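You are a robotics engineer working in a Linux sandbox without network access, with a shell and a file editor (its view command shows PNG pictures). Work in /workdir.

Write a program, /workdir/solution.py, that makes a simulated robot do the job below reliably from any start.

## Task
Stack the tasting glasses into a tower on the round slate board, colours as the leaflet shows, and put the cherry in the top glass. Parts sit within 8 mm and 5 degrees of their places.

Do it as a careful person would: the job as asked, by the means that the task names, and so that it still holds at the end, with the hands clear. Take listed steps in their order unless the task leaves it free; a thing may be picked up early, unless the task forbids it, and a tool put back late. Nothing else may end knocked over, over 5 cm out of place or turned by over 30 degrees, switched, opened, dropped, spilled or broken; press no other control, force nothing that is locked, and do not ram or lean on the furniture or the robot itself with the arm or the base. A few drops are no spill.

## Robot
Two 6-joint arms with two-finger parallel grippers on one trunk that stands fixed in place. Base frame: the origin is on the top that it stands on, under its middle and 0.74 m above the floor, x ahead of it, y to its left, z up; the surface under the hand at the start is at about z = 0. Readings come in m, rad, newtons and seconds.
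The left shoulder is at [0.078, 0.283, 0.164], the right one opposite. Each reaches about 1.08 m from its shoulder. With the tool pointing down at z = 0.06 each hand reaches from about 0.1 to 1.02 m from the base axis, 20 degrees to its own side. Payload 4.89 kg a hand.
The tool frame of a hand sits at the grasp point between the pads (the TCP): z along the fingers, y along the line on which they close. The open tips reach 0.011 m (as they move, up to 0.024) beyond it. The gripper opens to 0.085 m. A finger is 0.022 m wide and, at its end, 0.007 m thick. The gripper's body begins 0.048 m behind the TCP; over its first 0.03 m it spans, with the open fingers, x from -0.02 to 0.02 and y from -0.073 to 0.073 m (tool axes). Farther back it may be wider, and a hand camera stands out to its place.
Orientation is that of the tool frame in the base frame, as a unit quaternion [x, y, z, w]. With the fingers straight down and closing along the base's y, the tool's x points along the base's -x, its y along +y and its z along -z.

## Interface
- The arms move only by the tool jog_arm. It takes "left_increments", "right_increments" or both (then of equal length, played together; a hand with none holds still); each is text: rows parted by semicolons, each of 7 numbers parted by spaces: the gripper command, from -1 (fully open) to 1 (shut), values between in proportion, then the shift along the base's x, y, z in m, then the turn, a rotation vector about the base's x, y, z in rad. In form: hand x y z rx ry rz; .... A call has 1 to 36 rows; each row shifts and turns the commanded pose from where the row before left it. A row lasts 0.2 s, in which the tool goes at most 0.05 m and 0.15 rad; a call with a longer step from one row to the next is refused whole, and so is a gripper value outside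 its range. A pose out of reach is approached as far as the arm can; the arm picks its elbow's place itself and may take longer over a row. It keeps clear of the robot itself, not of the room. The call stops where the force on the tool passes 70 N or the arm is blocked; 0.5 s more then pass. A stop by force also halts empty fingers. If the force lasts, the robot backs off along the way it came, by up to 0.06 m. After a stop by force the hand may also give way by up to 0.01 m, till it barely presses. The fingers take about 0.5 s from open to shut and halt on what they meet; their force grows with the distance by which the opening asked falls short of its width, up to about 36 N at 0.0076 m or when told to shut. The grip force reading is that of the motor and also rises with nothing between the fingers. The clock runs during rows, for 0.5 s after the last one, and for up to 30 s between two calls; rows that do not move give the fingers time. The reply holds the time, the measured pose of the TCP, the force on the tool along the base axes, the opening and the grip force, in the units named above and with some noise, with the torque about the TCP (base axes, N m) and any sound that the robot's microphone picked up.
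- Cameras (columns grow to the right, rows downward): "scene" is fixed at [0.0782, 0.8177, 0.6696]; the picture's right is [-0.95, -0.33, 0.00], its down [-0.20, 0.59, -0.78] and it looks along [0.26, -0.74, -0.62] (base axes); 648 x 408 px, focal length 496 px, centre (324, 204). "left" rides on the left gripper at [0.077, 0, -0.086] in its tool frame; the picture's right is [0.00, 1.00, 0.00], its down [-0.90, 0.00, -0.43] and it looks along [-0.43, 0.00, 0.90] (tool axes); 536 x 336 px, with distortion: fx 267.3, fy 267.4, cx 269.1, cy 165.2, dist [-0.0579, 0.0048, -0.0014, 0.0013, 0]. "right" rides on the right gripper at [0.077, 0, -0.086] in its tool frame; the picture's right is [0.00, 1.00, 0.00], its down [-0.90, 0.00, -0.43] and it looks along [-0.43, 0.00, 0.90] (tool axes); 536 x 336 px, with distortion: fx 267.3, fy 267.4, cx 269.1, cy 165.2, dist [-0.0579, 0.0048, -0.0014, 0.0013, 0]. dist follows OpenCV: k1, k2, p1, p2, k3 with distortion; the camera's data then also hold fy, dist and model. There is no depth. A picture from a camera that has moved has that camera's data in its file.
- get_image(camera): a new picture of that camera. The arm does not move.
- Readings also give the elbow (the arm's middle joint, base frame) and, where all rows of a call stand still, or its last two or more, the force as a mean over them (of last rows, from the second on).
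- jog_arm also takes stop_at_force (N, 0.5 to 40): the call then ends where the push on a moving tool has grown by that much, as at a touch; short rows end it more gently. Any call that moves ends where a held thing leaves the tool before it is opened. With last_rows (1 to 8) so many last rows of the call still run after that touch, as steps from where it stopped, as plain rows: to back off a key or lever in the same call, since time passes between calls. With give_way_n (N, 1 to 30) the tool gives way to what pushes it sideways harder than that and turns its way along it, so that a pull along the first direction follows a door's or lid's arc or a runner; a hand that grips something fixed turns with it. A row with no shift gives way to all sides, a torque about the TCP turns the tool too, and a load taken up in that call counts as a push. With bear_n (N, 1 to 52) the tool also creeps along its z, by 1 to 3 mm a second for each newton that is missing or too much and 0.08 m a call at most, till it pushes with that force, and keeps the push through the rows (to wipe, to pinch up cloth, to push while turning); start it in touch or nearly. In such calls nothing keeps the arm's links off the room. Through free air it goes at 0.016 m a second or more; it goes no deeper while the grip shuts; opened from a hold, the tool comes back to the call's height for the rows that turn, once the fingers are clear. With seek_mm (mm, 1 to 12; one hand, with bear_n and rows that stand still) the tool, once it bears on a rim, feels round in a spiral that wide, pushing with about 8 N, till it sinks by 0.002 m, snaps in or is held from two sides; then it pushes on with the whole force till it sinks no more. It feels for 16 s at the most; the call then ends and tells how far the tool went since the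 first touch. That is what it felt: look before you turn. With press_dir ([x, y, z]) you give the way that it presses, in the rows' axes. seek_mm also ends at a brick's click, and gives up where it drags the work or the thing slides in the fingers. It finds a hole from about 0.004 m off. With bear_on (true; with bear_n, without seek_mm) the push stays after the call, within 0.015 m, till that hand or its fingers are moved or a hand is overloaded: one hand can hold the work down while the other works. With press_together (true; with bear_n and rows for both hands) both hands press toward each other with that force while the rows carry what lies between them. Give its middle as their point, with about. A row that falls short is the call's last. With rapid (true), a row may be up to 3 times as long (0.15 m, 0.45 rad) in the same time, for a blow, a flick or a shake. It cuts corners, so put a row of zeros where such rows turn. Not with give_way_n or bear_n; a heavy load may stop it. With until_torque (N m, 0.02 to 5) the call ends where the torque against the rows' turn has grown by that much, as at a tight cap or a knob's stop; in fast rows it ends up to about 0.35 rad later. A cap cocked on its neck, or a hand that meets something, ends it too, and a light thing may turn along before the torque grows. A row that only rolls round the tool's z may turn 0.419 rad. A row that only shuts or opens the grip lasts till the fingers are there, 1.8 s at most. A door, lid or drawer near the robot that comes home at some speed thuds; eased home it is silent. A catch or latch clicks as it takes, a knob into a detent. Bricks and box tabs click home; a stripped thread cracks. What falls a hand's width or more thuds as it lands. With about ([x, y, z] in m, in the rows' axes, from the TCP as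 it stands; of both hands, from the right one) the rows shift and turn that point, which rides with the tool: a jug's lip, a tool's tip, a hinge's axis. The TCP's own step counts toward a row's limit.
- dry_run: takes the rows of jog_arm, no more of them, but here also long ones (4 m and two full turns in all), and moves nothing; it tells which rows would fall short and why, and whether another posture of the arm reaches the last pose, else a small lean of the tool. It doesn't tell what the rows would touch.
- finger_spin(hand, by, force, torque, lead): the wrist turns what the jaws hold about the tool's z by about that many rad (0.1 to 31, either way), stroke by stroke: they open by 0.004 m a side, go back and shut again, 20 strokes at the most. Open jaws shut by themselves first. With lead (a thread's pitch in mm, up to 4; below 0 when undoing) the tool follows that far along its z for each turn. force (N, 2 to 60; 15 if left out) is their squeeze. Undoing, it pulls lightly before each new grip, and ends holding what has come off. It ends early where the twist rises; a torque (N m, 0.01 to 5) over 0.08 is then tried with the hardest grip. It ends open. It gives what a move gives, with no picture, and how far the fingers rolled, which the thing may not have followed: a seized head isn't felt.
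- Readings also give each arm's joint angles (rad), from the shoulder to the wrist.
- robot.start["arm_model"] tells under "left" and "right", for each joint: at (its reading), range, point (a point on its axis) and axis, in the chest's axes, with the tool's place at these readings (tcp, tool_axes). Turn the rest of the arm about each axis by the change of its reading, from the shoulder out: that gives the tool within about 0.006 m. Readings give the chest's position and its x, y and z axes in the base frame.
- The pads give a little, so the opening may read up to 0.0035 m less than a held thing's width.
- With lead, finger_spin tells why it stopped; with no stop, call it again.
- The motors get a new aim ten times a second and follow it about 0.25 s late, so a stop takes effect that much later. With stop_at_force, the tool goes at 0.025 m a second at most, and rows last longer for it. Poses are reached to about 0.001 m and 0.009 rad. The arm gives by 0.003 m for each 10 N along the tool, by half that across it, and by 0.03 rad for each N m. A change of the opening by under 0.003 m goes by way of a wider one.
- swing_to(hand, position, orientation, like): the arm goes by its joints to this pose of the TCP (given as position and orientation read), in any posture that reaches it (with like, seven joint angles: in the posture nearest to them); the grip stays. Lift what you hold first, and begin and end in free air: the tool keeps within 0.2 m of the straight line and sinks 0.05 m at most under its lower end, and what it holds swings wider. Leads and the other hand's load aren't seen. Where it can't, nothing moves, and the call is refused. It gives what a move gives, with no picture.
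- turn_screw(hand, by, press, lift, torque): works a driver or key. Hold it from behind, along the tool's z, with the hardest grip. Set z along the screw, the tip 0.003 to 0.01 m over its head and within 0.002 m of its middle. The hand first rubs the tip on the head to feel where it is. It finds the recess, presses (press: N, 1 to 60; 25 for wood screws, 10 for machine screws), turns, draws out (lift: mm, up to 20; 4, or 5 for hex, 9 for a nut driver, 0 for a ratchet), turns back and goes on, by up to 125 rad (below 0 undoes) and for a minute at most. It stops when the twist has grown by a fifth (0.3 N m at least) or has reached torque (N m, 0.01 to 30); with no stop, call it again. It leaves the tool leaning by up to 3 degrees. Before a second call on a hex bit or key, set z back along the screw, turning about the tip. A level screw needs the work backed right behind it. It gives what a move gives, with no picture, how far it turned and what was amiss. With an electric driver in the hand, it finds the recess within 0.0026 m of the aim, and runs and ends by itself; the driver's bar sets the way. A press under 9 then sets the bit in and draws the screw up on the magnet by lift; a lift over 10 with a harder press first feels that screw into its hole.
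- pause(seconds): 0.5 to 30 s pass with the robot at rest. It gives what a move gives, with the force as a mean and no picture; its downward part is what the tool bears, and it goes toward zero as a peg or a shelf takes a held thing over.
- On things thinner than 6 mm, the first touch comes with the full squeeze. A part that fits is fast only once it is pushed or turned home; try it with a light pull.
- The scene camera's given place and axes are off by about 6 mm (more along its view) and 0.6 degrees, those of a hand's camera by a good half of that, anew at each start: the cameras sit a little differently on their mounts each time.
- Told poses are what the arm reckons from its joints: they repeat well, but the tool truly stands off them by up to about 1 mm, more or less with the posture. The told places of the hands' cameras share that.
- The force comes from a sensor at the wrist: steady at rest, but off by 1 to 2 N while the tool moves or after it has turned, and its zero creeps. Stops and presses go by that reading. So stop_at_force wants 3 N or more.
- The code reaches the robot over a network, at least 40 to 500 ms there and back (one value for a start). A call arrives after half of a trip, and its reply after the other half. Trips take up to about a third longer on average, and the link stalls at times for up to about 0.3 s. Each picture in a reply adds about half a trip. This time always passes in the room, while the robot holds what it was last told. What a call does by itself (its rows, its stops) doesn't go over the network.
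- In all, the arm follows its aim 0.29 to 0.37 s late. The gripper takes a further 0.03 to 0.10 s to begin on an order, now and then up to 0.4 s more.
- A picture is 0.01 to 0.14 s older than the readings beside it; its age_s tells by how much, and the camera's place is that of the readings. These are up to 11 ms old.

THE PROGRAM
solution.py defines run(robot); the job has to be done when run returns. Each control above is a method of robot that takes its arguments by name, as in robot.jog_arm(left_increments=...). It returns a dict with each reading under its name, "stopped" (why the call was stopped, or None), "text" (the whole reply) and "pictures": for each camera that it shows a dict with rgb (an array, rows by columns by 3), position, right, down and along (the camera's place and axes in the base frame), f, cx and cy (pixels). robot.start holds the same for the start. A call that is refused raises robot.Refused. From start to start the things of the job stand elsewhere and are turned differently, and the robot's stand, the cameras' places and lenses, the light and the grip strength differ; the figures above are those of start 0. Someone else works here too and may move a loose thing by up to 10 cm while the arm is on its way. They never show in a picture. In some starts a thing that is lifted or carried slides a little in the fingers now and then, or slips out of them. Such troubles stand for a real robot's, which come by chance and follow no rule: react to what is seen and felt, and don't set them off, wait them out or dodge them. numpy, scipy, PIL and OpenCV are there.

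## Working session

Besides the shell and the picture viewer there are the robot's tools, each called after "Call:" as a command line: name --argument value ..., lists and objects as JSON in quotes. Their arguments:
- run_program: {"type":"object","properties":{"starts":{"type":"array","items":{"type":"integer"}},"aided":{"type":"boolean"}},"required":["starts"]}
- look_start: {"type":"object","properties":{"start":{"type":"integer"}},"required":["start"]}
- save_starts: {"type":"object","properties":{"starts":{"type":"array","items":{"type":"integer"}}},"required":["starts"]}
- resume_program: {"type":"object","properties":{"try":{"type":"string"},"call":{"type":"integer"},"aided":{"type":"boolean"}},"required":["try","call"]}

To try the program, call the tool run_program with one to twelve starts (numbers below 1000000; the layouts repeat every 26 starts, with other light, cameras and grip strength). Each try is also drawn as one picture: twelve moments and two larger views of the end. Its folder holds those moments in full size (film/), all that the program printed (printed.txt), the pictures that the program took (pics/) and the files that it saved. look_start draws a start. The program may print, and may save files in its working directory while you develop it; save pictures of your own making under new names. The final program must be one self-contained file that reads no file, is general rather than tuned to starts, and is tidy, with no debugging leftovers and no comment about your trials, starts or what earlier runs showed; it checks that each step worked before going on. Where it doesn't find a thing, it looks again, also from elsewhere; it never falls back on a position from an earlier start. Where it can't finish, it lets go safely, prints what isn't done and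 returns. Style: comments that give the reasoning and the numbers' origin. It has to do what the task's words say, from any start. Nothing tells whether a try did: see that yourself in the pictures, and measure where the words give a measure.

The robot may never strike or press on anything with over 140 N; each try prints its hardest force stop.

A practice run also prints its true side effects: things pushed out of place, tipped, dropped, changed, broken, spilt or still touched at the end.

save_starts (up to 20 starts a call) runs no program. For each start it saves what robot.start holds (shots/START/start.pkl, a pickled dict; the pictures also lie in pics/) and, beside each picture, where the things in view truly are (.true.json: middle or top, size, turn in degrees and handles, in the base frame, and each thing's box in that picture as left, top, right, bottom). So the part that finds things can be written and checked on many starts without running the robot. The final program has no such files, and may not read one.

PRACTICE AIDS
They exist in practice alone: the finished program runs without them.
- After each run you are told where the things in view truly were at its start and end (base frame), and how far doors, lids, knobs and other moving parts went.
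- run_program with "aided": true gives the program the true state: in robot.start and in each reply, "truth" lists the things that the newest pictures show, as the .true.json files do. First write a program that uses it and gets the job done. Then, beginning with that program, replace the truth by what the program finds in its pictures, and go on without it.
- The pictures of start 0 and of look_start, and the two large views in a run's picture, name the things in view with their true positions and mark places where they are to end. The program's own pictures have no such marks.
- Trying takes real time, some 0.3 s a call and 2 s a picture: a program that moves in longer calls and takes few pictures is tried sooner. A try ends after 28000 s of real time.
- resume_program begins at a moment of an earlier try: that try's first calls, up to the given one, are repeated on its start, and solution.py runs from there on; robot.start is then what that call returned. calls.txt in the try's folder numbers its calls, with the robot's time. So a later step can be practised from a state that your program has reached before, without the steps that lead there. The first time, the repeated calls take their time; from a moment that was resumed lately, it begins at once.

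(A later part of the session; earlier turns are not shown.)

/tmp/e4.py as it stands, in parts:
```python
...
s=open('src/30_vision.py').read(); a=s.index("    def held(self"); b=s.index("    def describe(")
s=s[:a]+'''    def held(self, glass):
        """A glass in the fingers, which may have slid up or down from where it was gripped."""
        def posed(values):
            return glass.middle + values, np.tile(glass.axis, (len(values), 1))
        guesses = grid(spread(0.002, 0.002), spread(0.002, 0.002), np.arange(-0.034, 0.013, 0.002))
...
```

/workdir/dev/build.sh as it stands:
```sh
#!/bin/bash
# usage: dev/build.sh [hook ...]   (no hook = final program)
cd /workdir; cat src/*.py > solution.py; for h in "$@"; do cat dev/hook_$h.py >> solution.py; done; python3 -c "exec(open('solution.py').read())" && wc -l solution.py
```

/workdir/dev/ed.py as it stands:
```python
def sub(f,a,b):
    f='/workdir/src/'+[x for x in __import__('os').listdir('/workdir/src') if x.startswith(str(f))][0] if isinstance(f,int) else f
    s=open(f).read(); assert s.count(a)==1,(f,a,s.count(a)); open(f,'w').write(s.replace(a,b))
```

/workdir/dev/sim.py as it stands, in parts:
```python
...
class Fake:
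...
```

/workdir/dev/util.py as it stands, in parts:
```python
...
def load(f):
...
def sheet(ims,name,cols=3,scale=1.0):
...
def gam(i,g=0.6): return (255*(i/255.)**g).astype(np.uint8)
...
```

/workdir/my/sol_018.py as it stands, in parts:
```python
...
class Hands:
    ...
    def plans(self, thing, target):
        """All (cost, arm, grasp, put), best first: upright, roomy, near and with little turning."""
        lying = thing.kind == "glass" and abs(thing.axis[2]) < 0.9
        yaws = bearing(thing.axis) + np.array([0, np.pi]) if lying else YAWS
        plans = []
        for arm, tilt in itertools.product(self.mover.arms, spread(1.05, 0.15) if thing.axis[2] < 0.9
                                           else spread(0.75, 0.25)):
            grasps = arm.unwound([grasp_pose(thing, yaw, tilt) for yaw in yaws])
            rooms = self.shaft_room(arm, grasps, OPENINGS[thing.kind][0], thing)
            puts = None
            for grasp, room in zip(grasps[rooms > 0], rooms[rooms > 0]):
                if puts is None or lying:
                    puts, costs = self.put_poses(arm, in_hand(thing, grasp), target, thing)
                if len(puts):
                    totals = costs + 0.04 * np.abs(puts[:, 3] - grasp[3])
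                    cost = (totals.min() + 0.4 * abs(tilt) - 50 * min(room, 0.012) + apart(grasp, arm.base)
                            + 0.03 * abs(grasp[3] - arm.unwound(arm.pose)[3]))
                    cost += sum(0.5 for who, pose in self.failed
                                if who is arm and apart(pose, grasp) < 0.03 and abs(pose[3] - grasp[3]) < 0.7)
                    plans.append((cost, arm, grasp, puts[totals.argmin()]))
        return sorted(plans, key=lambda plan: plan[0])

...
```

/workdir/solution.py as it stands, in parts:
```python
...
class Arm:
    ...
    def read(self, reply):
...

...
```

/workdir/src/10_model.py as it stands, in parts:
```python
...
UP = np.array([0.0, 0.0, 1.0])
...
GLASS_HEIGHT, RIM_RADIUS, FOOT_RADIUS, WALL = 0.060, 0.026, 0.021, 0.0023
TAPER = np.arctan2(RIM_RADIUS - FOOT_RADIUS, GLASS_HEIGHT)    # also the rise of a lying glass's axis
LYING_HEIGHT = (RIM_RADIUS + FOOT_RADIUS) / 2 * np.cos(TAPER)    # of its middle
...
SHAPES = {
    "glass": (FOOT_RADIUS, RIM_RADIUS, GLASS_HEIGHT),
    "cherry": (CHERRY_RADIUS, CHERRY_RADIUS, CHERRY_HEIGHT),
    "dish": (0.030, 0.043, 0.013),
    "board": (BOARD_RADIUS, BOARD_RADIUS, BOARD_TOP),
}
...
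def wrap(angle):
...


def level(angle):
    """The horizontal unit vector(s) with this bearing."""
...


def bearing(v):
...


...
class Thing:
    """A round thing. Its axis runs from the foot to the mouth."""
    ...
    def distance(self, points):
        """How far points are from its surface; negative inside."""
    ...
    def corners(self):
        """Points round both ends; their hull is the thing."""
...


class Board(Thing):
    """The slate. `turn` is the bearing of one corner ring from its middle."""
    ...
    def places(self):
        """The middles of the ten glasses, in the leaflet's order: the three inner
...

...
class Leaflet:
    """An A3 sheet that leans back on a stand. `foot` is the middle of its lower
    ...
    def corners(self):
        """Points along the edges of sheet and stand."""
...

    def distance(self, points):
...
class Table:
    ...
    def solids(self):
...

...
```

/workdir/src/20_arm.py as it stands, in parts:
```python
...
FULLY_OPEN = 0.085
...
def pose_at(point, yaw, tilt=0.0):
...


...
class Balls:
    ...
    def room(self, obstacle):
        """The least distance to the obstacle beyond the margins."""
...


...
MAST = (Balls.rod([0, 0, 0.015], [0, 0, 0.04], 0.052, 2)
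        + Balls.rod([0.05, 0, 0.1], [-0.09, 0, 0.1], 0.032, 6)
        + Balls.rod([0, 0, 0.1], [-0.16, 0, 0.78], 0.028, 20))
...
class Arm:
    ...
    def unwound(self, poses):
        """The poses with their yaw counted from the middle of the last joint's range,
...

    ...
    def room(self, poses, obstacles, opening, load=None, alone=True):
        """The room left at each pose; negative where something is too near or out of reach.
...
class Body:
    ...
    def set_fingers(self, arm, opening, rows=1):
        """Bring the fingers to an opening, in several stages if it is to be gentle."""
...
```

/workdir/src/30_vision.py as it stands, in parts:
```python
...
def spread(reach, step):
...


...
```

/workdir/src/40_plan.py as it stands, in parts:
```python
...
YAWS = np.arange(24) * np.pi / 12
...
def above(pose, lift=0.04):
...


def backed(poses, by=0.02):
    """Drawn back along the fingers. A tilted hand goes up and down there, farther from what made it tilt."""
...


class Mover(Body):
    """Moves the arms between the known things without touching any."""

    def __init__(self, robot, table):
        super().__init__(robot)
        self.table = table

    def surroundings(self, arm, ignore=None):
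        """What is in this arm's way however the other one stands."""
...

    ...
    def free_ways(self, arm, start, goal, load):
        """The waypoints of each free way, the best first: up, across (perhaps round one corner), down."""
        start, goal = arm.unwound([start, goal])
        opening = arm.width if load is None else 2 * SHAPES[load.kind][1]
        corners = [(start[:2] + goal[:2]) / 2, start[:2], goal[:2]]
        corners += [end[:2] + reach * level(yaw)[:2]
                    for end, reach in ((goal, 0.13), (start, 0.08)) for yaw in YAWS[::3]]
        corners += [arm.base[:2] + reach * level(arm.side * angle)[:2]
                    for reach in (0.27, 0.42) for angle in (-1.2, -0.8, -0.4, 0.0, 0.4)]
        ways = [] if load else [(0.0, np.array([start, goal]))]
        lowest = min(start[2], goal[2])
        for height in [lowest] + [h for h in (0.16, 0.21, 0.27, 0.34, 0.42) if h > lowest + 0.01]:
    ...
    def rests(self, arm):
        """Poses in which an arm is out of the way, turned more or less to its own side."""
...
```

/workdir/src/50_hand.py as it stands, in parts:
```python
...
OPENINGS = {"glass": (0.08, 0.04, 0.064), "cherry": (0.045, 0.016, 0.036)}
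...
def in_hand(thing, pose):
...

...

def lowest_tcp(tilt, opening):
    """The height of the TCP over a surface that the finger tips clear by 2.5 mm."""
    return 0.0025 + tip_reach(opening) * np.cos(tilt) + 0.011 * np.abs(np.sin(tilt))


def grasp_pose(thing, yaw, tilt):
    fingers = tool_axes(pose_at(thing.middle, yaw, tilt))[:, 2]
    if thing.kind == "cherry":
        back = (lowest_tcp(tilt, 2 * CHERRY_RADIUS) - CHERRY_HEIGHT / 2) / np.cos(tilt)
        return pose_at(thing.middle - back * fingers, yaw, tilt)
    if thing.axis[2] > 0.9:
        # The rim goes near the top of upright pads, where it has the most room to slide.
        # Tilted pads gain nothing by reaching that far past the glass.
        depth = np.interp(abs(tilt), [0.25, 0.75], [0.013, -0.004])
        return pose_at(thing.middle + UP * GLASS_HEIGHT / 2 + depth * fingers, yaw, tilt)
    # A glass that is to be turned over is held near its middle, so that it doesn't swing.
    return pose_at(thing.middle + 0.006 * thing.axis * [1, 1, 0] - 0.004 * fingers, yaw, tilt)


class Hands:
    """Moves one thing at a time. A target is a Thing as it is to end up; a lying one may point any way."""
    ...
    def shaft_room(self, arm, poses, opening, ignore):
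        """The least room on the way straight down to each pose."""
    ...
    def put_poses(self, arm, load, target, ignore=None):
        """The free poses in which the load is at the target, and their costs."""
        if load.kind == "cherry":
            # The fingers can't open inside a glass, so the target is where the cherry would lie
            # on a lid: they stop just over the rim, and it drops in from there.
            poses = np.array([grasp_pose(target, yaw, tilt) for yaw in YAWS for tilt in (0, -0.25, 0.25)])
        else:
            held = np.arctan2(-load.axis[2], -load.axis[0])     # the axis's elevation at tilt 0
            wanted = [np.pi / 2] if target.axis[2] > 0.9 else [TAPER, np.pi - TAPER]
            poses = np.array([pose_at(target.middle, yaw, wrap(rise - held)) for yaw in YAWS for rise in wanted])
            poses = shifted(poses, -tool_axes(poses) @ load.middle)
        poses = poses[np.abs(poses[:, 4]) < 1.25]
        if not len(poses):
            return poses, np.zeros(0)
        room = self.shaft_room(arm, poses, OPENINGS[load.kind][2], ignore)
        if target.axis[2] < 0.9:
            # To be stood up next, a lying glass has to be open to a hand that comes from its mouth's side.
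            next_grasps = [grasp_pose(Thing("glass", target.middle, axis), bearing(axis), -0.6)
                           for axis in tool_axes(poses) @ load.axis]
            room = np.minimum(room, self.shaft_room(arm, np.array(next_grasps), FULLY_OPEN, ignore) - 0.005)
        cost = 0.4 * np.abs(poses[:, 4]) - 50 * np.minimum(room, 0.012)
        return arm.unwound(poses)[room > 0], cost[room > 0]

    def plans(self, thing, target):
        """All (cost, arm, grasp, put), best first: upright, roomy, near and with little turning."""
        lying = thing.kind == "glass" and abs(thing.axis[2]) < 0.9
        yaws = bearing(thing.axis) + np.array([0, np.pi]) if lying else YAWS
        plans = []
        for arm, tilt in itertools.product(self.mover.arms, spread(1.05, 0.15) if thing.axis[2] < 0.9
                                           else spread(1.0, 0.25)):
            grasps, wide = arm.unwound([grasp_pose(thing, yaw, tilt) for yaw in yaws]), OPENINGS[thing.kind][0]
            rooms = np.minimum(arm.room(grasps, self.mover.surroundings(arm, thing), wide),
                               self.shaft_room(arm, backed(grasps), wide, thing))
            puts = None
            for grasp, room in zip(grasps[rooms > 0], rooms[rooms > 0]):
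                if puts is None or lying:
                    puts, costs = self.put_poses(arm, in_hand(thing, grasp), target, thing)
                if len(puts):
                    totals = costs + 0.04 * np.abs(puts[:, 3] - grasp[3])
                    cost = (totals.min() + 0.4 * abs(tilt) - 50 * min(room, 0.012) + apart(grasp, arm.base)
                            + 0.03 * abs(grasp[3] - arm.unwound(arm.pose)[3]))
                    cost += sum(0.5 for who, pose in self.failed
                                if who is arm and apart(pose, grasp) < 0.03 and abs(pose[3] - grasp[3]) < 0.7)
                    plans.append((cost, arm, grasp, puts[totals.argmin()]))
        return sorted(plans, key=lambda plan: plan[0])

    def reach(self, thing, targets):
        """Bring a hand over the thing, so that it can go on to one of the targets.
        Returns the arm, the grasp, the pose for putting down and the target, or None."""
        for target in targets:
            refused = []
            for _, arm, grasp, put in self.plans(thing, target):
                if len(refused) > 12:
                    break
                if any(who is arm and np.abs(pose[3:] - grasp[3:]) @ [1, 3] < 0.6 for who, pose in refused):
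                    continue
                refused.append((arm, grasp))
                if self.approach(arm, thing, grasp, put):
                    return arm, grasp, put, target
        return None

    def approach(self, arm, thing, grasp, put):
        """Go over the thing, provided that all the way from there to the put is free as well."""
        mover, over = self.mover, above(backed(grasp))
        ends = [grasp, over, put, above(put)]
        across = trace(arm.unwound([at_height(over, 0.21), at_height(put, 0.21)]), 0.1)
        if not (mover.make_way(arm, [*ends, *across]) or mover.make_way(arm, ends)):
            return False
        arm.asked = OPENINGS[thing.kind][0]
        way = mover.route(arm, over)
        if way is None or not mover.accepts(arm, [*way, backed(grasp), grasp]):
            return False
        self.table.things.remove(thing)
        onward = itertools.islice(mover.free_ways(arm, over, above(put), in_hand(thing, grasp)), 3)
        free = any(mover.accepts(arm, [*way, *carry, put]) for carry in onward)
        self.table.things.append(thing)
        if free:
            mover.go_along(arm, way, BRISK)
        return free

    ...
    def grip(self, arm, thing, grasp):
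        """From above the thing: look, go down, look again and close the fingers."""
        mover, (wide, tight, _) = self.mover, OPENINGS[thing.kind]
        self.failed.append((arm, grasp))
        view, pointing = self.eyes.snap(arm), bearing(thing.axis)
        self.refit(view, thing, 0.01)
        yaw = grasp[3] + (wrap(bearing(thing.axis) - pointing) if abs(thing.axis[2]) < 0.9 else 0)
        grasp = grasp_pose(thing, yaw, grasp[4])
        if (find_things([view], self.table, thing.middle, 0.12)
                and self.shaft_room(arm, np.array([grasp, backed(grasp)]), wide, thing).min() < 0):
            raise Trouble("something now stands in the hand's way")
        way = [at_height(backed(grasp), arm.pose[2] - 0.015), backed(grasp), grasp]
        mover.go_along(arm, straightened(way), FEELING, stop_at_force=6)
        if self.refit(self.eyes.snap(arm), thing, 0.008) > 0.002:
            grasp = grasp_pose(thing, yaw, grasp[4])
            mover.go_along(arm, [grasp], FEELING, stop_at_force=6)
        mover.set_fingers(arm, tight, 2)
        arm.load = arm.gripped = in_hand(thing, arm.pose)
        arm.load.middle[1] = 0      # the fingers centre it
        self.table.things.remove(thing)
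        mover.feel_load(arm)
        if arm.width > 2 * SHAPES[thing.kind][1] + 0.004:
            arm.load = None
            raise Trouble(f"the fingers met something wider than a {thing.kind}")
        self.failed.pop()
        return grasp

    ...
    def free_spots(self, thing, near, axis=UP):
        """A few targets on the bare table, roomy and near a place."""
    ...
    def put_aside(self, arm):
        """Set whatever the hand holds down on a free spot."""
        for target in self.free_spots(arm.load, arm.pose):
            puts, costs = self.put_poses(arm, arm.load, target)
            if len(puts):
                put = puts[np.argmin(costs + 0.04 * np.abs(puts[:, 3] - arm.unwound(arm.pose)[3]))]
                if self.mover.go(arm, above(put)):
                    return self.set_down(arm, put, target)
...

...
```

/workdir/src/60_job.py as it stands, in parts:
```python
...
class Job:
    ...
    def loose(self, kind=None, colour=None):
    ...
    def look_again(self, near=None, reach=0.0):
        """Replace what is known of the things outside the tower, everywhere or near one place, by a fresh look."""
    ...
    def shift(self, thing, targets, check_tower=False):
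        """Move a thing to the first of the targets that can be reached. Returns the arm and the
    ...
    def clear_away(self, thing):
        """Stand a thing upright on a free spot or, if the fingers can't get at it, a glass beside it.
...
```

View /workdir/dev/o.png

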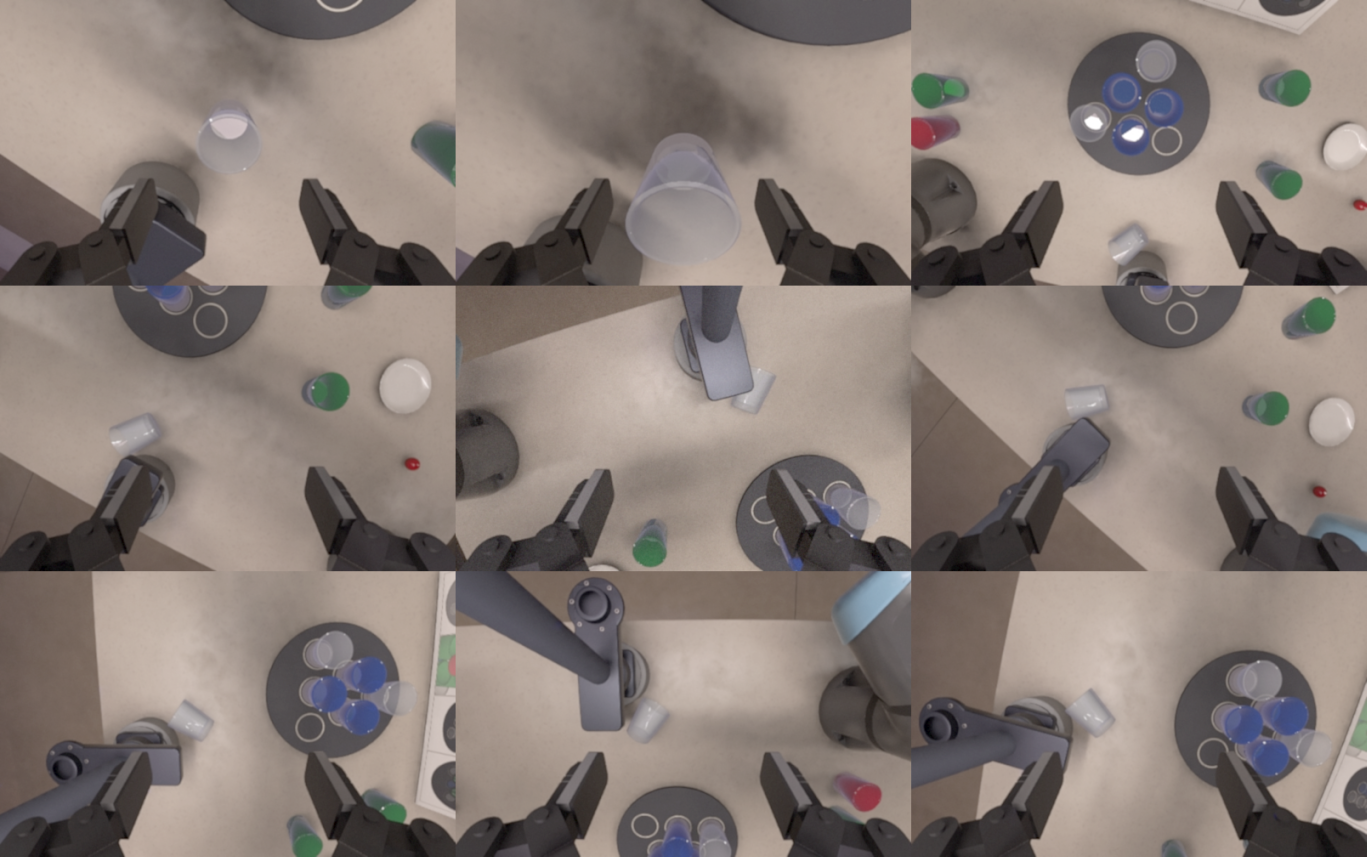

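```bash
cd /workdir; cp solution.py dev/solution_030.py; cp -r src dev/src_030; ls -d runs/028* ; python3 -c "
exec(open('dev/util.py').read())
d='runs/030_start312/pics/'
ims=[gam(cv2.imread(d+'259_left.png')[...,::-1])[100:240,130:300],gam(cv2.imread(d+'256_left.png')[...,::-1])[130:270,130:300],gam(cv2.imread(d+'247_right.png')[...,::-1])[40:180,240:410]]
sheet(ims,'dev/o.png',3,2.5)
"; cat src/30_vision.py | sed -n 95,330p
```

```text
runs/028_start125
runs/028_start135
runs/028_start139
runs/028_start140
runs/028_start141
runs/028_start142
runs/028_start151
runs/028_start161
    def project(self, points):
        local = ((points - self.position) @ self.axes).astype(np.float32)
        depth = np.maximum(local[..., 2], 1e-3)
        # The lens model only holds a little beyond the picture's border.
        x, y = np.clip(local[..., 0] / depth, -1.6, 1.6), np.clip(local[..., 1] / depth, -1.2, 1.2)
        k1, k2, p1, p2, k3 = self.lens.tolist()
        r2 = x * x + y * y
        gain = 1 + r2 * (k1 + r2 * (k2 + r2 * k3)) + 2 * p1 * y + 2 * p2 * x
        return np.stack([x * gain + p2 * r2, y * gain + p1 * r2], -1) * self.focal + self.centre

    def edges(self, width):
        """Edge directions as doubled angles, smeared over about `width` pixels. A faint edge
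        counts as much as a strong one, once it stands out from the grain."""
        if not self.edge_maps:
            channels = np.dstack([self.light, 2.5 * blur(self.tint, 0.8)])
            gx, gy = (cv2.Sobel(channels, cv2.CV_32F, *order) / 8 for order in ((1, 0), (0, 1)))
            power = (gx * gx + gy * gy).sum(2)
            floor = 3 * np.median(power) + 0.01 ** 2
            self.edge_maps[0] = (np.dstack([(gy * gy - gx * gx).sum(2), -2 * (gx * gy).sum(2)])
                                 / (power + floor)[..., None])
        width = int(min(width, 6))
        if width not in self.edge_maps:
            self.edge_maps[width] = blur(self.edge_maps[0], width) * np.float32(np.hypot(1, width / 2))
        return self.edge_maps[width]

    def silhouette(self, solids, grow=0):
        mask = np.zeros(self.size, np.uint8)
        for solid in solids:
            corners = solid.corners()
            corners = corners[(corners - self.position) @ self.axes[:, 2] > 0.01]
            if len(corners) > 2:
                cv2.fillConvexPoly(mask, cv2.convexHull(self.project(corners).round().astype(np.int32)), 1)
        return cv2.dilate(mask, np.ones((2 * grow + 1,) * 2, np.uint8))

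    def off_robot(self, place, known):
        """The part of the picture beside the robot. A known thing is also looked for with the robot behind it."""
        if known is None:
            return self.free
        return self.enlarged(self.robot_range > np.linalg.norm(place - self.position) + 0.03)

    def window(self, place, table, known=None):
        """The part of the picture through which a thing at this place can show."""
        def hides(thing):
            rise = thing.middle[2] - place[2]
            nearer = apart(thing.middle, self.position) < apart(place, self.position)
            return thing is not known and thing.kind == "glass" and (rise > 0.045 or (rise > -0.045 and nearer))
        screens = [thing for thing in table.things if hides(thing)]
        if table.leaflet is not None and table.leaflet.distance(np.linspace(place, self.position, 20)).min() < 0.02:
            screens.append(table.leaflet)
        return self.off_robot(place, known) * (1 - self.silhouette(screens, 2))

    def off_lines(self, board):
        """0 along the slate's painted rings and its edge, which can pass for parts of a clear glass."""
        mask = np.ones(self.size, np.uint8)
        edge = board.middle + UP * BOARD_TOP / 2 + BOARD_RADIUS * level(np.arange(96) * np.pi / 48)
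        for ring in (*ring_points(*board.middle[:2], board.turn), edge):
            depth = (ring - self.position) @ self.axes[:, 2]
            if depth.min() > 0.02:    # the paint is 2 mm wide, and its edges blur over 2 pixels more on each side
                cv2.polylines(mask, [self.project(ring).round().astype(np.int32)], True, 0,
                              int(4 + 0.002 * self.focal[0] / depth.mean()))
        return mask

    def stains(self, table):
        """0 where the picture shows bare table or slate, up to 1 where it shows something else."""
        if self.stain_map is None:
            tint = blur(self.tint, 1.2)
            slate = self.silhouette([table.board], 2)
            bare = self.free * self.over_table * (1 - slate) * (1 - self.silhouette([table.leaflet], 4)) > 0.9
            self.table_tint = np.median(tint[bare] if bare.any() else tint.reshape(-1, 2), axis=0)
            # The lamps differ in colour, so the table's tint drifts slowly across the picture.
            local = self.table_tint
            for limit in (0.09, 0.04):
                weight = (bare & (np.linalg.norm(tint - local, axis=2) < limit)).astype(np.float32)[..., None]
                small = cv2.resize(np.dstack([(tint - self.table_tint) * weight, weight]), None,
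                                   fx=0.25, fy=0.25, interpolation=cv2.INTER_AREA)
                smooth = cv2.resize(blur(small, 2.5 / self.position[2]), self.size[::-1])
                local = self.table_tint + smooth[..., :2] / (smooth[..., 2:] + 1e-3)
            self.stain_map = np.clip((np.linalg.norm(tint - local, axis=2) - 0.025) / 0.03, 0, 1)
            # On the dark slate things show as brighter or tinted; the thin rings are left out.
            self.stain_map[slate > 0] = 0
            slate = cv2.erode(slate, np.ones((13, 13), np.uint8)) > 0
            grey = (slate & (self.free > 0.9) & (self.silhouette(table.things) == 0)
                    & (np.linalg.norm(tint - self.table_tint, axis=2) < 0.45))
            if grey.sum() > 500:
                light = self.light - self.lines
                dark = grey & (light <= np.percentile(light[grey], 70))
                odd = np.maximum((light - np.median(light[dark])) / 0.45,
                                 np.linalg.norm(tint - np.median(tint[dark], axis=0), axis=2) / 0.2)
                self.stain_map[slate] = np.clip(2 * odd - 1.5, 0, 1)[slate]
        return self.stain_map

    def agreement(self, points, steps, window, tolerance=0.0):
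        """How well short strokes (..., stroke, 3) lie on edges, give or take `tolerance` metres.
        Returns the sum of the agreement and the share in sight, both per length of all strokes."""
        pixels = self.project(points)
        stroke = self.project(points + 0.1 * steps) - pixels
        length = np.linalg.norm(stroke, axis=-1) + 1e-9
        x, y = stroke[..., 0] / length, stroke[..., 1] / length
        distance = np.linalg.norm(points.reshape(-1, 3)[::7].mean(0) - self.position)
        edge = sample(self.edges(tolerance * self.focal[0] / distance), pixels)
        weight = sample(window, pixels) * length / length.sum(-1, keepdims=True)
        return (weight * (edge[..., 0] * (x * x - y * y) + edge[..., 1] * 2 * x * y)).sum(-1), weight.sum(-1)


def outline(kind, middles, axes, eye):
    """The visible edges of a round thing as strokes (places and steps), for many guesses at once."""
    foot, top, height = SHAPES[kind]
    sight = eye - middles + 1e-7
    if kind == "cherry":        # a ball shows as a disc that faces the eye
        axes, foot, top, height = unit(sight + [1e-5, 0, 0]), 0.0, 0.97 * top, 1e-6
    along = (sight * axes).sum(1, keepdims=True)
    near = sight - along * axes
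    across = np.linalg.norm(near, axis=1, keepdims=True)
    near = (near / across)[:, None]
    side = np.cross(axes[:, None], near)
    # The wall faces the eye up to this angle on either side of its nearest line.
    limit = np.arccos(np.clip(((foot + top) / 2 + (top - foot) * along / height) / across, -1, 1))[..., None]
    angle = np.linspace(-np.pi, np.pi, 36, endpoint=False)[:, None] + np.pi / 36
    radial = near * np.cos(angle) + side * np.sin(angle)
    around = (side * np.cos(angle) - near * np.sin(angle)) * 2 * np.pi / 36
    middles, axes, along = middles[:, None], axes[:, None], along[..., None]
    points, steps = [], []
    for radius, end in ((top, 1), (foot, -1)):
        points.append(middles + end * axes * height / 2 + radius * radial)
        steps.append(radius * around * ((end * along > height / 2) | (np.abs(angle) < limit)))
    if kind == "glass" and np.linalg.norm(sight.mean(0)) < 0.22:
        # From this near the rim shows as two edges on the side toward the eye.
        points.append(middles + axes * height / 2 + (top - WALL) * radial)
        steps.append(top * around * ((along > height / 2) & (np.abs(angle) < 1.2)))
    for sign in (-1, 1):
        radial = near * np.cos(limit) + sign * side * np.sin(limit)
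        slant = axes * height + radial * (top - foot)
        points.append(middles + radial * (foot + top) / 2 + slant * np.linspace(-0.45, 0.45, 10)[:, None])
        steps.append(np.repeat(slant / 10 * (np.sin(limit) > 1e-3), 10, axis=1))
    return np.concatenate(points, 1), np.concatenate(steps, 1)


class Evidence:
    """What some pictures say about a thing near one place."""

    def __init__(self, views, place, table, known=None):
        self.table, self.sources = table, []
        probes = place + grid(*[[-0.02, 0, 0.02]] * 3)
        for view in views:
            if sample(view.off_robot(place, known), view.project(probes)).mean() > 0.15:
                unpainted = 1 if table.board in (None, known) else view.off_lines(table.board)
                self.sources.append((view, view.window(place, table, known) * unpainted))

    def match(self, kind, middles, axes, tolerance=0.0):
        """For each guess, the mean agreement of its outline with the edges (-1 to 1),
        and how many whole outlines' worth of it is in sight."""
        total, seen = np.zeros((2, len(middles)))
        for view, window in self.sources:
            agreement, share = view.agreement(*outline(kind, middles, axes, view.position), window, tolerance)
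            total, seen = total + agreement, seen + share
        return total / (seen + 0.15), seen      # a sliver of an outline proves little

    def fit(self, kind, posed, guesses, step, stiffness=0.0):
        """The thing that fits best. `posed` turns rows of free values into middles and axes;
        `stiffness` is the score that a value has to earn for each unit that it leaves zero."""
        def score(values, tolerance=0.0):
            return self.match(kind, *posed(values), tolerance)[0] - (np.abs(values) * stiffness).sum(1)
        coarse, results = score(guesses, 0.6 * step[0]), []
        for _ in range(3):      # the three best separate guesses
            guess = guesses[coarse.argmax()]
            coarse[(np.abs(guesses - guess) < 1.5 * np.array(step)).all(1)] = -1
            results.append(climb(score, guess, np.array(step) / 2, 3))
        values, _ = max(results, key=lambda result: result[1])
        middles, axes = posed(values[None])
        thing = Thing(kind, middles[0], axes[0])
        (thing.score,), (thing.seen,) = self.match(kind, middles, axes)
        return thing

    def standing(self, kind, place, reach, upright=True, z=None):
        """A thing that stands on one end within `reach` of a place."""
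        def posed(values):
            height = self.table.ground(values) + SHAPES[kind][2] / 2 if z is None else np.full(len(values), z)
            return np.c_[values, height], np.tile(UP if upright else -UP, (len(values), 1))
        step = 0.004 if reach > 0.015 else 0.002
        return self.fit(kind, posed, place[:2] + grid(*[spread(reach, step)] * 2), [step, step])

    def lying(self, place, reach):
        """A glass on its side."""
        def posed(values):
            return (np.c_[values[:, :2], self.table.ground(values) + LYING_HEIGHT],
                    level(values[:, 2]) * np.cos(TAPER) + UP * np.sin(TAPER))
        guesses = np.r_[place[:2], 0] + grid(spread(reach, 0.006), spread(reach, 0.006), np.arange(18) * np.pi / 9)
        return self.fit("glass", posed, guesses, [0.006, 0.006, np.pi / 9])

    def held(self, glass):
        """A glass in the fingers, which may have slid up or down from where it was gripped."""
        def posed(values):
            return glass.middle + values, np.tile(glass.axis, (len(values), 1))
        guesses = grid(spread(0.002, 0.002), spread(0.002, 0.002), np.arange(-0.034, 0.013, 0.002))
        return self.fit("glass", posed, guesses, [0.002] * 3, stiffness=[20, 20, 1])

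    def describe(self, thing, favour=1.0):
        """Give the thing its colour, and its contrast: how much more stained it is inside than around."""
        stains, tints = {0.4: [], 0.75: [], 1.35: []}, [np.zeros((1, 2))]
        for view, window in self.sources:
            centre = view.project(thing.middle)
            hull = cv2.convexHull(view.project(thing.corners()).astype(np.float32))[:, 0]
            for scale, found in stains.items():
                pixels = centre + (hull - centre) * scale * (0.85 if thing.kind == "cherry" else 1)
                pixels = pixels[sample(window * view.free, pixels) > 0.9]
                if len(pixels):
                    found += list(sample(view.stains(self.table), pixels))
                    if scale < 1:
                        tints.append(sample(view.tint, pixels) - view.table_tint)
        thing.fill = np.mean(stains[0.4] + stains[0.75] or [0])
        thing.contrast = thing.fill - np.mean(stains[1.35] or [1])
        thing.colour = COLOURS[np.argmax(colour_votes(np.vstack(tints)) * favour)]
        return thing


def colour_votes(tints):
    """How much the tints, taken against a neutral ground, speak for each of the COLOURS.
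    Coloured glass lies well beyond these limits, clear glass under a blue lamp within them.
    Untinted spots count for less, since even a coloured glass has a clear base."""
    warm, green = tints.T
    is_green, is_red = green > 0.2, (green < -0.25) & (warm > 0)
    is_blue = (warm < -0.65) & ~is_green
    return np.mean([is_blue, ~(is_blue | is_green | is_red), is_green, is_red], axis=1) * [1, 0.45, 1, 1]


def ring_points(x, y, turn, radius=RING_RADIUS):
    """Points on the six rings of a board: (ring, point, 3)."""
    return Board(x, y, turn).rings()[:, None] + radius * level(np.arange(32) * np.pi / 16)


def fit_board(views, near, reach, table):
    """The board whose rings lie best on thin bright lines, and how well they do (0 to 1)."""
    windows = [view.window(np.r_[near[:2], -1.0], table) for view in views]

    def score(values, width):
        points = np.array([ring_points(*row)[:, ::2].reshape(-1, 3) for row in values])
```

View /workdir/dev/o.png

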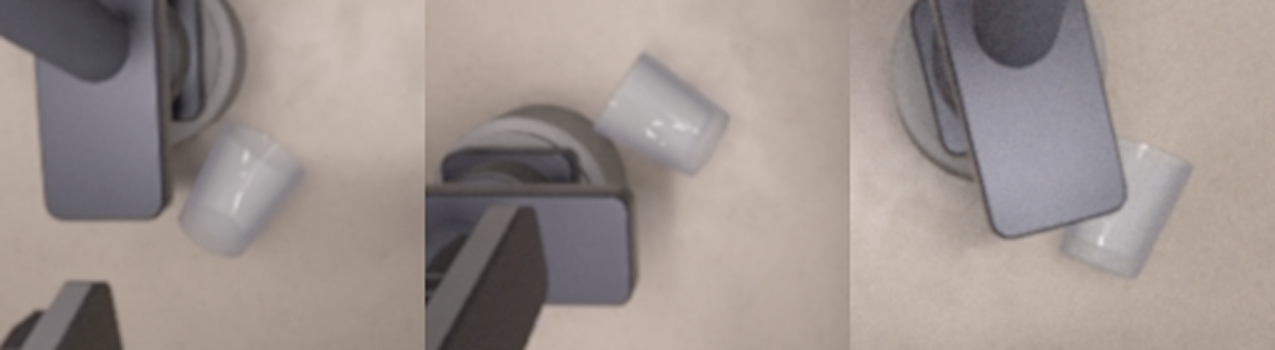

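```bash
cd /workdir && cat > dev/t_ly.py <<'E'
exec(open('dev/sim.py').read())
def mk(board,leaf,loose,built):
    J=Job(Fake()); T=J.table; T.board=Board(*board); T.leaflet=Leaflet(*leaf); T.sides=(-.55,.75)
    T.things=[Thing('glass',[*p,.03]) for p in loose]+[Thing('glass',T.board.places()[i]) for i in built]+[Thing('dish',[.35,-.28,.0065])]
    for a in J.mover.arms: a.pose=J.mover.rests(a)[0]
    return J
def ly(x,y,b): return Thing('glass',[x,y,LYING_HEIGHT],level(b)*np.cos(TAPER)+UP*np.sin(TAPER),'clear')
if __name__=='__main__':
  J=mk((.318,.092,np.radians(-3)),(.494,.09,0.02),[(.269,-.161),(.27,.396),(.409,-.109),(.202,.407)],[0,1,2,3,4])
  g=ly(.078,.045,np.radians(148)); J.table.things.append(g)
  for arm in J.mover.arms:
    print(arm.name)
    for dy in range(-180,180,15):
        yaw=bearing(g.axis)+np.radians(dy)
        G=arm.unwound([grasp_pose(g,yaw,t) for t in spread(1.2,.15)])
        r=arm.room(G,J.mover.surroundings(arm,g),.08); s=J.hands.shaft_room(arm,backed(G),.08,g)
        if r.max()>-.01: print(dy,(r*1000).round().astype(int),(s*1000).round().astype(int)[r>-.003])
E
python3 dev/t_ly.py
```

```text
left
-165 [ -3  -3  -4  -4  -5 -14 -24 -35 -44 -46 -38 -41 -36 -43 -51 -58 -63] [-5]
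-150 [-14   7   6   5  -1  -4 -11 -21 -31 -39 -42 -36 -33 -33 -43 -53 -62] [ 4  3  1 -2]
-135 [-28  -3  16   6  -2  -9 -20 -34 -41 -43 -52 -59 -59 -49 -53 -68 -73] [-3 12  9  7]
-120 [-23  10  20   7  -4 -13 -24 -43 -56 -60 -65 -66 -82 -66 -72 -68 -81] [ 9 21 19]
-105 [ -2   2   1   2  -4 -16 -25 -38 -48 -52 -50 -57 -76 -66 -74 -66 -77] [0 8 4 6]
-90 [-20 -22 -19 -12  -5 -18 -28 -35 -40 -39 -50 -63 -72 -70 -51 -53 -61] []
15 [-63 -58 -51 -43 -36 -41 -38 -46 -44 -35 -24 -14  -5  -4 -22 -42 -61] []
30 [-62 -53 -43 -33 -33 -36 -42 -39 -31 -21 -11  -2   6  -9 -28 -42 -61] [-8 -2]
45 [-73 -68 -53 -47 -59 -59 -37 -31 -24 -15  -6   4  10  -9 -29 -43 -61] [4 7]
60 [-81 -68 -72 -66 -82 -66 -42 -34 -24 -13  -2   9  13  -7 -25 -42 -61] [ 7 13 16]
75 [-77 -66 -74 -66 -76 -57 -47 -36 -24 -12   0  12  10  -2 -22 -42 -61] [10 16 12  6]
90 [-59 -53 -51 -70 -72 -63 -50 -37 -24 -11   1   2  -3 -12 -22 -42 -61] [11  4]
105 [ -66  -55  -51  -63  -70  -63  -50  -37  -24  -11    1    0  -14  -27  -39  -70 -286] [ 8 -1]
120 [ -60  -57  -51  -52  -57  -55  -47  -36  -24  -12   -8   -8  -18  -30  -68 -140 -351] []
right
-165 [ -3  -3  -4  -4  -5 -14 -24 -35 -44 -46 -54 -76 -67 -73 -58 -58 -63] [-5]
-150 [-14   7   6   5  -1  -4 -11 -21 -31 -39 -53 -73 -47 -38 -47 -55 -68] [ 4  3  1 -2]
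-135 [-28  -3  16   6  -2  -9 -20 -34 -41 -43 -54 -70 -59 -49 -53 -68 -73] [-3 12  9  7]
-120 [-23  10  20   7  -4 -13 -24 -43 -56 -60 -65 -66 -82 -66 -72 -68 -81] [ 9 21 19]
-105 [ -2  23  22   8  -4 -16 -25 -38 -48 -52 -50 -56 -60 -66 -60 -66 -77] [ 0 23 30 28]
-90 [ 16  15  14   9  -5 -18 -28 -35 -40 -39 -50 -63 -72 -64 -51 -53 -61] [26 27 29 27]
-75 [  5   4   3   3  -5 -17 -28 -35 -35 -37 -50 -63 -70 -63 -51 -55 -66] [ 2 10 15 16]
-60 [-13  -6  -6  -7  -7 -16 -24 -29 -28 -36 -47 -55 -57 -52 -51 -57 -61] []
15 [-63 -58 -58 -73 -67 -76 -54 -46 -44 -35 -24 -14  -5  -4 -22 -42 -61] []
30 [-68 -55 -47 -38 -47 -73 -53 -39 -31 -21 -11  -2   6  -9 -28 -42 -61] [-8 -2]
45 [-73 -68 -53 -47 -59 -70 -54 -31 -24 -15  -6   4  10  -9 -29 -43 -61] [4 7]
60 [-81 -68 -72 -66 -82 -66 -43 -34 -24 -13  -2   9  13  -7 -25 -42 -61] [ 7 13 16]
75 [-77 -66 -60 -66 -60 -56 -47 -36 -24 -12   0  12  23  -2 -22 -42 -61] [10 22 22 15]
90 [-59 -53 -51 -64 -72 -63 -50 -37 -24 -11   1   1  -2  -6 -22 -42 -61] [ 4  1 -3]
120 [-60 -57 -51 -52 -57 -55 -47 -36 -24 -12  -8  -8  -7  -7 -22 -42 -61] []
```

```bash
cd /workdir && cat > dev/t_mc.py <<'E'
import sys; __name__='x'
exec(open('dev/t_ly.py').read())
import json
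rng=np.random.default_rng(int(sys.argv[1])); N=int(sys.argv[2]); bad=0; n=0; kinds={}
t0=time.time()
while n<N:
    bx,by=rng.uniform(.22,.35),rng.uniform(-.07,.16)
    J=mk((bx,by,rng.uniform(0,6.3)),(rng.uniform(.46,.51),by+rng.uniform(-.1,.08),rng.normal(0,.05)),[],list(range(rng.integers(0,9))))
    T=J.table; fixed=[MAST]+[a.column for a in J.mover.arms]
    want=11-len(T.things)
    while want>1:
        p=np.array([rng.uniform(.06,.55),rng.uniform(-.5,.55),.03])
        if min(s.distance(p[None])[0] for s in T.solids()+fixed)>.05: T.things.append(Thing('glass',p)); want-=1
    # lying against something
    for _ in range(10000):
        g=ly(rng.uniform(-.03,.6),rng.uniform(-.5,.55),rng.uniform(0,6.3)); C=g.corners(); C=np.vstack([C,(C[:24]+C[24:])/2,g.middle[None]])
        S=T.solids()+fixed; d=[s.distance(C).min()+(0.004 if s is MAST else 0) for s in S]
        if 0<min(d)<.01: break
    near=S[np.argmin(d)]; k='mast' if near is MAST else getattr(near,'kind',type(near).__name__)
    T.things.append(g); n+=1
    ok=any(J.hands.plans(g,t) for ax in (level(0.),UP) for t in J.hands.free_spots(g,g.middle,ax)[:2])
    kinds.setdefault(k,[]).append(ok)
    if not ok and k!='glass' and len(sys.argv)>3: print(k,g.middle[:2],np.degrees(bearing(g.axis)).round(),T.board.middle[:2],T.leaflet.foot[:2])
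print({k:f'{sum(v)}/{len(v)}' for k,v in kinds.items()},time.time()-t0)
E
python3 dev/t_mc.py 1 120
```

```text
{'glass': '17/35', 'Leaflet': '11/16', 'dish': '6/9', 'board': '17/18', 'Limb': '14/32', 'mast': '3/10'} 111.09848856925964
```

```bash
cd /workdir && python3 - <<'E'
exec(open('dev/ed.py').read())
sub(50,'''def lowest_tcp(tilt, opening):''','''def askew(load):
    """Whether the fingers take a lying glass by its ends or corners rather than across."""
    return abs(load.axis[1]) > 0.3


def openings(load):
    """The OPENINGS for a thing as it sits in the hand; a glass that is taken askew is wider."""
    extra = np.ptp(load.corners()[:, 1]) - 2 * RIM_RADIUS if askew(load) else 0.0
    return np.minimum(np.add(OPENINGS[load.kind], [extra, 0, extra]), FULLY_OPEN)


def lowest_tcp(tilt, opening):''')
sub(50,'''    # A glass that is to be turned over is held near its middle, so that it doesn't swing.
''','''    if askew(in_hand(thing, pose_at(thing.middle, yaw, tilt))):
        # The pads end 19 mm behind the TCP and have to meet the near side of the rim, not the open mouth.
        return pose_at(thing.middle - 0.012 * fingers, yaw, tilt)
    # A glass that is to be turned over is held near its middle, so that it doesn't swing.
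''')
sub(50,'''            poses = np.array([pose_at(target.middle, yaw, wrap(rise - held)) for yaw in YAWS for rise in wanted])
''','''            if askew(load):     # it can only be laid down as it lay, with the mouth's slight rise upward
                wanted = [np.pi / 2]
            poses = np.array([pose_at(target.middle, yaw, wrap(rise - held)) for yaw in YAWS for rise in wanted])
''')
E
grep -n "OPENINGS" src/*.py
```

```text
src/50_hand.py:7:OPENINGS = {"glass": (0.08, 0.04, 0.064), "cherry": (0.045, 0.016, 0.036)}
src/50_hand.py:27:    """The OPENINGS for a thing as it sits in the hand; a glass that is taken askew is wider."""
src/50_hand.py:29:    return np.minimum(np.add(OPENINGS[load.kind], [extra, 0, extra]), FULLY_OPEN)
src/50_hand.py:82:        room = self.shaft_room(arm, poses, OPENINGS[load.kind][2], ignore)
src/50_hand.py:98:            grasps, wide = arm.unwound([grasp_pose(thing, yaw, tilt) for yaw in yaws]), OPENINGS[thing.kind][0]
src/50_hand.py:136:        arm.asked = OPENINGS[thing.kind][0]
src/50_hand.py:169:        mover, (wide, tight, _) = self.mover, OPENINGS[thing.kind]
src/50_hand.py:259:        mover.set_fingers(arm, OPENINGS[placed.kind][2], 2)
```

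```bash
cd /workdir && python3 - <<'E'
exec(open('dev/ed.py').read())
sub(50,'''            held = np.arctan2(-load.axis[2], -load.axis[0])     # the axis's elevation at tilt 0
            wanted = [np.pi / 2] if target.axis[2] > 0.9 else [TAPER, np.pi - TAPER]
            if askew(load):     # it can only be laid down as it lay, with the mouth's slight rise upward
                wanted = [np.pi / 2]
''','''            # Elevations of the glass's axis as seen along the line between the pads: at tilt 0, and lying.
            held = np.arctan2(-load.axis[2], -load.axis[0])
            lying = np.arcsin(min(np.sin(TAPER) / np.hypot(load.axis[0], load.axis[2]), 1))
            wanted = [lying, np.pi - lying] if target.axis[2] < 0.9 else [] if askew(load) else [np.pi / 2]
''')
sub(50,'''            poses = np.array([pose_at(target.middle, yaw, wrap(rise - held)) for yaw in YAWS for rise in wanted])
''','''            poses = np.reshape([pose_at(target.middle, yaw, wrap(rise - held))
                                for yaw in YAWS for rise in wanted], (-1, 5))
''')
sub(50,'self.shaft_room(arm, poses, OPENINGS[load.kind][2], ignore)','self.shaft_room(arm, poses, openings(load)[2], ignore)')
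sub(50,'''    def plans(self, thing, target):
        """All (cost, arm, grasp, put), best first: upright, roomy, near and with little turning."""
        lying = thing.kind == "glass" and abs(thing.axis[2]) < 0.9
        yaws = bearing(thing.axis) + np.array([0, np.pi]) if lying else YAWS
''','''    def plans(self, thing, target, skew):
        """All (cost, arm, grasp, put), best first: upright, roomy, near and with little turning.
        `skew` is how far the hand is turned from taking a lying glass straight across."""
        lying = thing.kind == "glass" and abs(thing.axis[2]) < 0.9
        yaws = bearing(thing.axis) + skew + np.array([0, np.pi]) if lying else YAWS
''')
sub(50,'''            grasps, wide = arm.unwound([grasp_pose(thing, yaw, tilt) for yaw in yaws]), OPENINGS[thing.kind][0]
''','''            grasps = arm.unwound([grasp_pose(thing, yaw, tilt) for yaw in yaws])
            wide = openings(in_hand(thing, grasps[0]))[0]
''')
sub(50,'''        for target in targets:
            refused = []
            for _, arm, grasp, put in self.plans(thing, target):
''','''        # A glass that has rolled against something may only be had by its ends or, at worst, its corners.
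        skews = np.radians([0, 90, 25, -25, 70, -70, 45, -45]) if abs(thing.axis[2]) < 0.9 else [0]
        for skew, target in itertools.product(skews, targets):
            refused = []
            for _, arm, grasp, put in self.plans(thing, target, skew):
''')
sub(50,'''        mover, over = self.mover, above(backed(grasp))
''','''        mover, over, load = self.mover, above(backed(grasp)), in_hand(thing, grasp)
''')
sub(50,'arm.asked = OPENINGS[thing.kind][0]','arm.asked = openings(load)[0]')
sub(50,'above(put), in_hand(thing, grasp)), 3)','above(put), load), 3)')
sub(50,'self.mover, OPENINGS[thing.kind]\n','self.mover, openings(in_hand(thing, grasp))\n')
sub(50,'if arm.width > 2 * SHAPES[thing.kind][1] + 0.004:','if arm.width > span(arm.load) + 0.004:')
sub(50,'''        arm.load = None
        mover.set_fingers(arm, OPENINGS[placed.kind][2], 2)
''','''        opening, arm.load = openings(arm.load)[2], None
        mover.set_fingers(arm, opening, 2)
''')
sub(50,'np.ptp(load.corners()[:, 1]) - 2 * RIM_RADIUS','span(load) - 2 * RIM_RADIUS')
sub(40,'''class Mover(Body):''','''def span(load):
    """How wide a thing in the hand is along the line on which the fingers close."""
    return np.ptp(load.corners()[:, 1])


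class Mover(Body):''')
sub(40,'else 2 * SHAPES[load.kind][1]','else span(load)')
sub(50,'''        for target in self.free_spots(arm.load, arm.pose):
''','''        axes = [UP, level(0.0)] if arm.load.kind == "glass" else [UP]
        for target in [spot for axis in axes for spot in self.free_spots(arm.load, arm.pose, axis)]:
''')
E
sed -i 's/ok=any(J.hands.plans(g,t) for ax in (level(0.),UP) for t in J.hands.free_spots(g,g.middle,ax)\[:2\])/sk=next((s for s in (0,90,25,-25,70,-70,45,-45) if any(J.hands.plans(g,t,np.radians(s)) for ax in (level(0.),UP)[:2-(s!=0)] for t in J.hands.free_spots(g,g.middle,ax)[:2])),None); ok=sk is not None; kinds.setdefault(sk,[]).append(1)/' dev/t_mc.py; python3 dev/t_mc.py 1 120 v
```

```text
Limb [ 0.1744 -0.392 ] -3.0 [0.2336 0.1138] [0.4736 0.1891]
Limb [0.0614 0.319 ] -174.0 [ 0.3257 -0.0521] [ 0.5006 -0.0101]
{0: '68/68', 'glass': '35/35', 'Leaflet': '16/16', 90: '40/40', 'dish': '9/9', 'board': '18/18', 'Limb': '30/32', 'mast': '10/10', -25: '5/5', None: '2/2', 25: '4/4', -70: '1/1'} 164.2481873035431
```

```bash
cd /workdir && python3 - <<'E'
exec(open('dev/ed.py').read())
sub(50,'[0, 90, 25, -25, 70, -70, 45, -45]','[0, 90, 25, -25, 70, -70]')
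E
cat > dev/hook_skew.py <<'E'


# ---- dev: lay a glass down and move it with each skewed grasp (aided practice only) ----
_plans=Hands.plans; _force=[None]; _todo=[90,25,70,90,-25,-70]
Hands.plans=lambda s,t,ta,k:_plans(s,t,ta,k) if _force[0] is None or abs(np.degrees(k)-_force[0])<1 else []
def _step(s,check):
    _force[0]=None
    L=[t for t in s.loose('glass') if abs(t.axis[2])<.9]
    if not _todo:
        if L: s.clear_away(L[0])
        return not L
    if L: g=L[0]; _force[0]=_todo.pop(0); print('SKEW',_force[0])
    else: g=min(s.loose('glass','clear' if s.table.board.middle[1]>.05 else 'green'),key=lambda t:abs(t.middle[0]-.35))
    r=s.shift(g,s.hands.free_spots(g,g.middle,level(0.)))
    print('SKEW done',r and _d(r[1])); s.look_again(s.focus,.15)
    return False
Job.step=_step
E
dev/build.sh log skew; cat dev/drill.sh dev/sum.sh
```

```text
2044 solution.py
#!/bin/bash
for d in $(ls -d /workdir/runs/$1*); do echo "=== $(basename $d)"; sed -n '/INJECT/,$p' $d/log.txt | grep -E "INJECT|STOP|Looking|Not done|stands|astray|reach.* ax|Error|None$|hands are" | sed 's/ax\[0. 0. 1.\] //' | cut -c1-130 > /tmp/l.txt; head -${2:-7} /tmp/l.txt; [ $(wc -l < /tmp/l.txt) -gt ${2:-7} ] && echo "... $(wc -l < /tmp/l.txt)" && tail -1 /tmp/l.txt; done; true
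#!/bin/bash
# compact summary of run folders with this prefix
for d in $(ls -d /workdir/runs/$1*); do echo "== $(basename $d)"; grep -E "STOP|Looking again|Not done|tower stands|Traceback|Error|could not|calibrate . False|colours None" $d/log.txt | cut -c1-150 | uniq -c | sed 's/^ *//' | head -${2:-14}
awk '/found/{for(i=1;i<=NF;i++) if($i ~ /^s0/){v=substr($i,2)+0; if(v<0.64) print "  weak:" $0}}' $d/log.txt | head -5
tail -13 $d/log.txt | awk '/stand [0-9]/{printf "%s(%s) ", $NF, $(NF-3)} END{print ""}'; done
```

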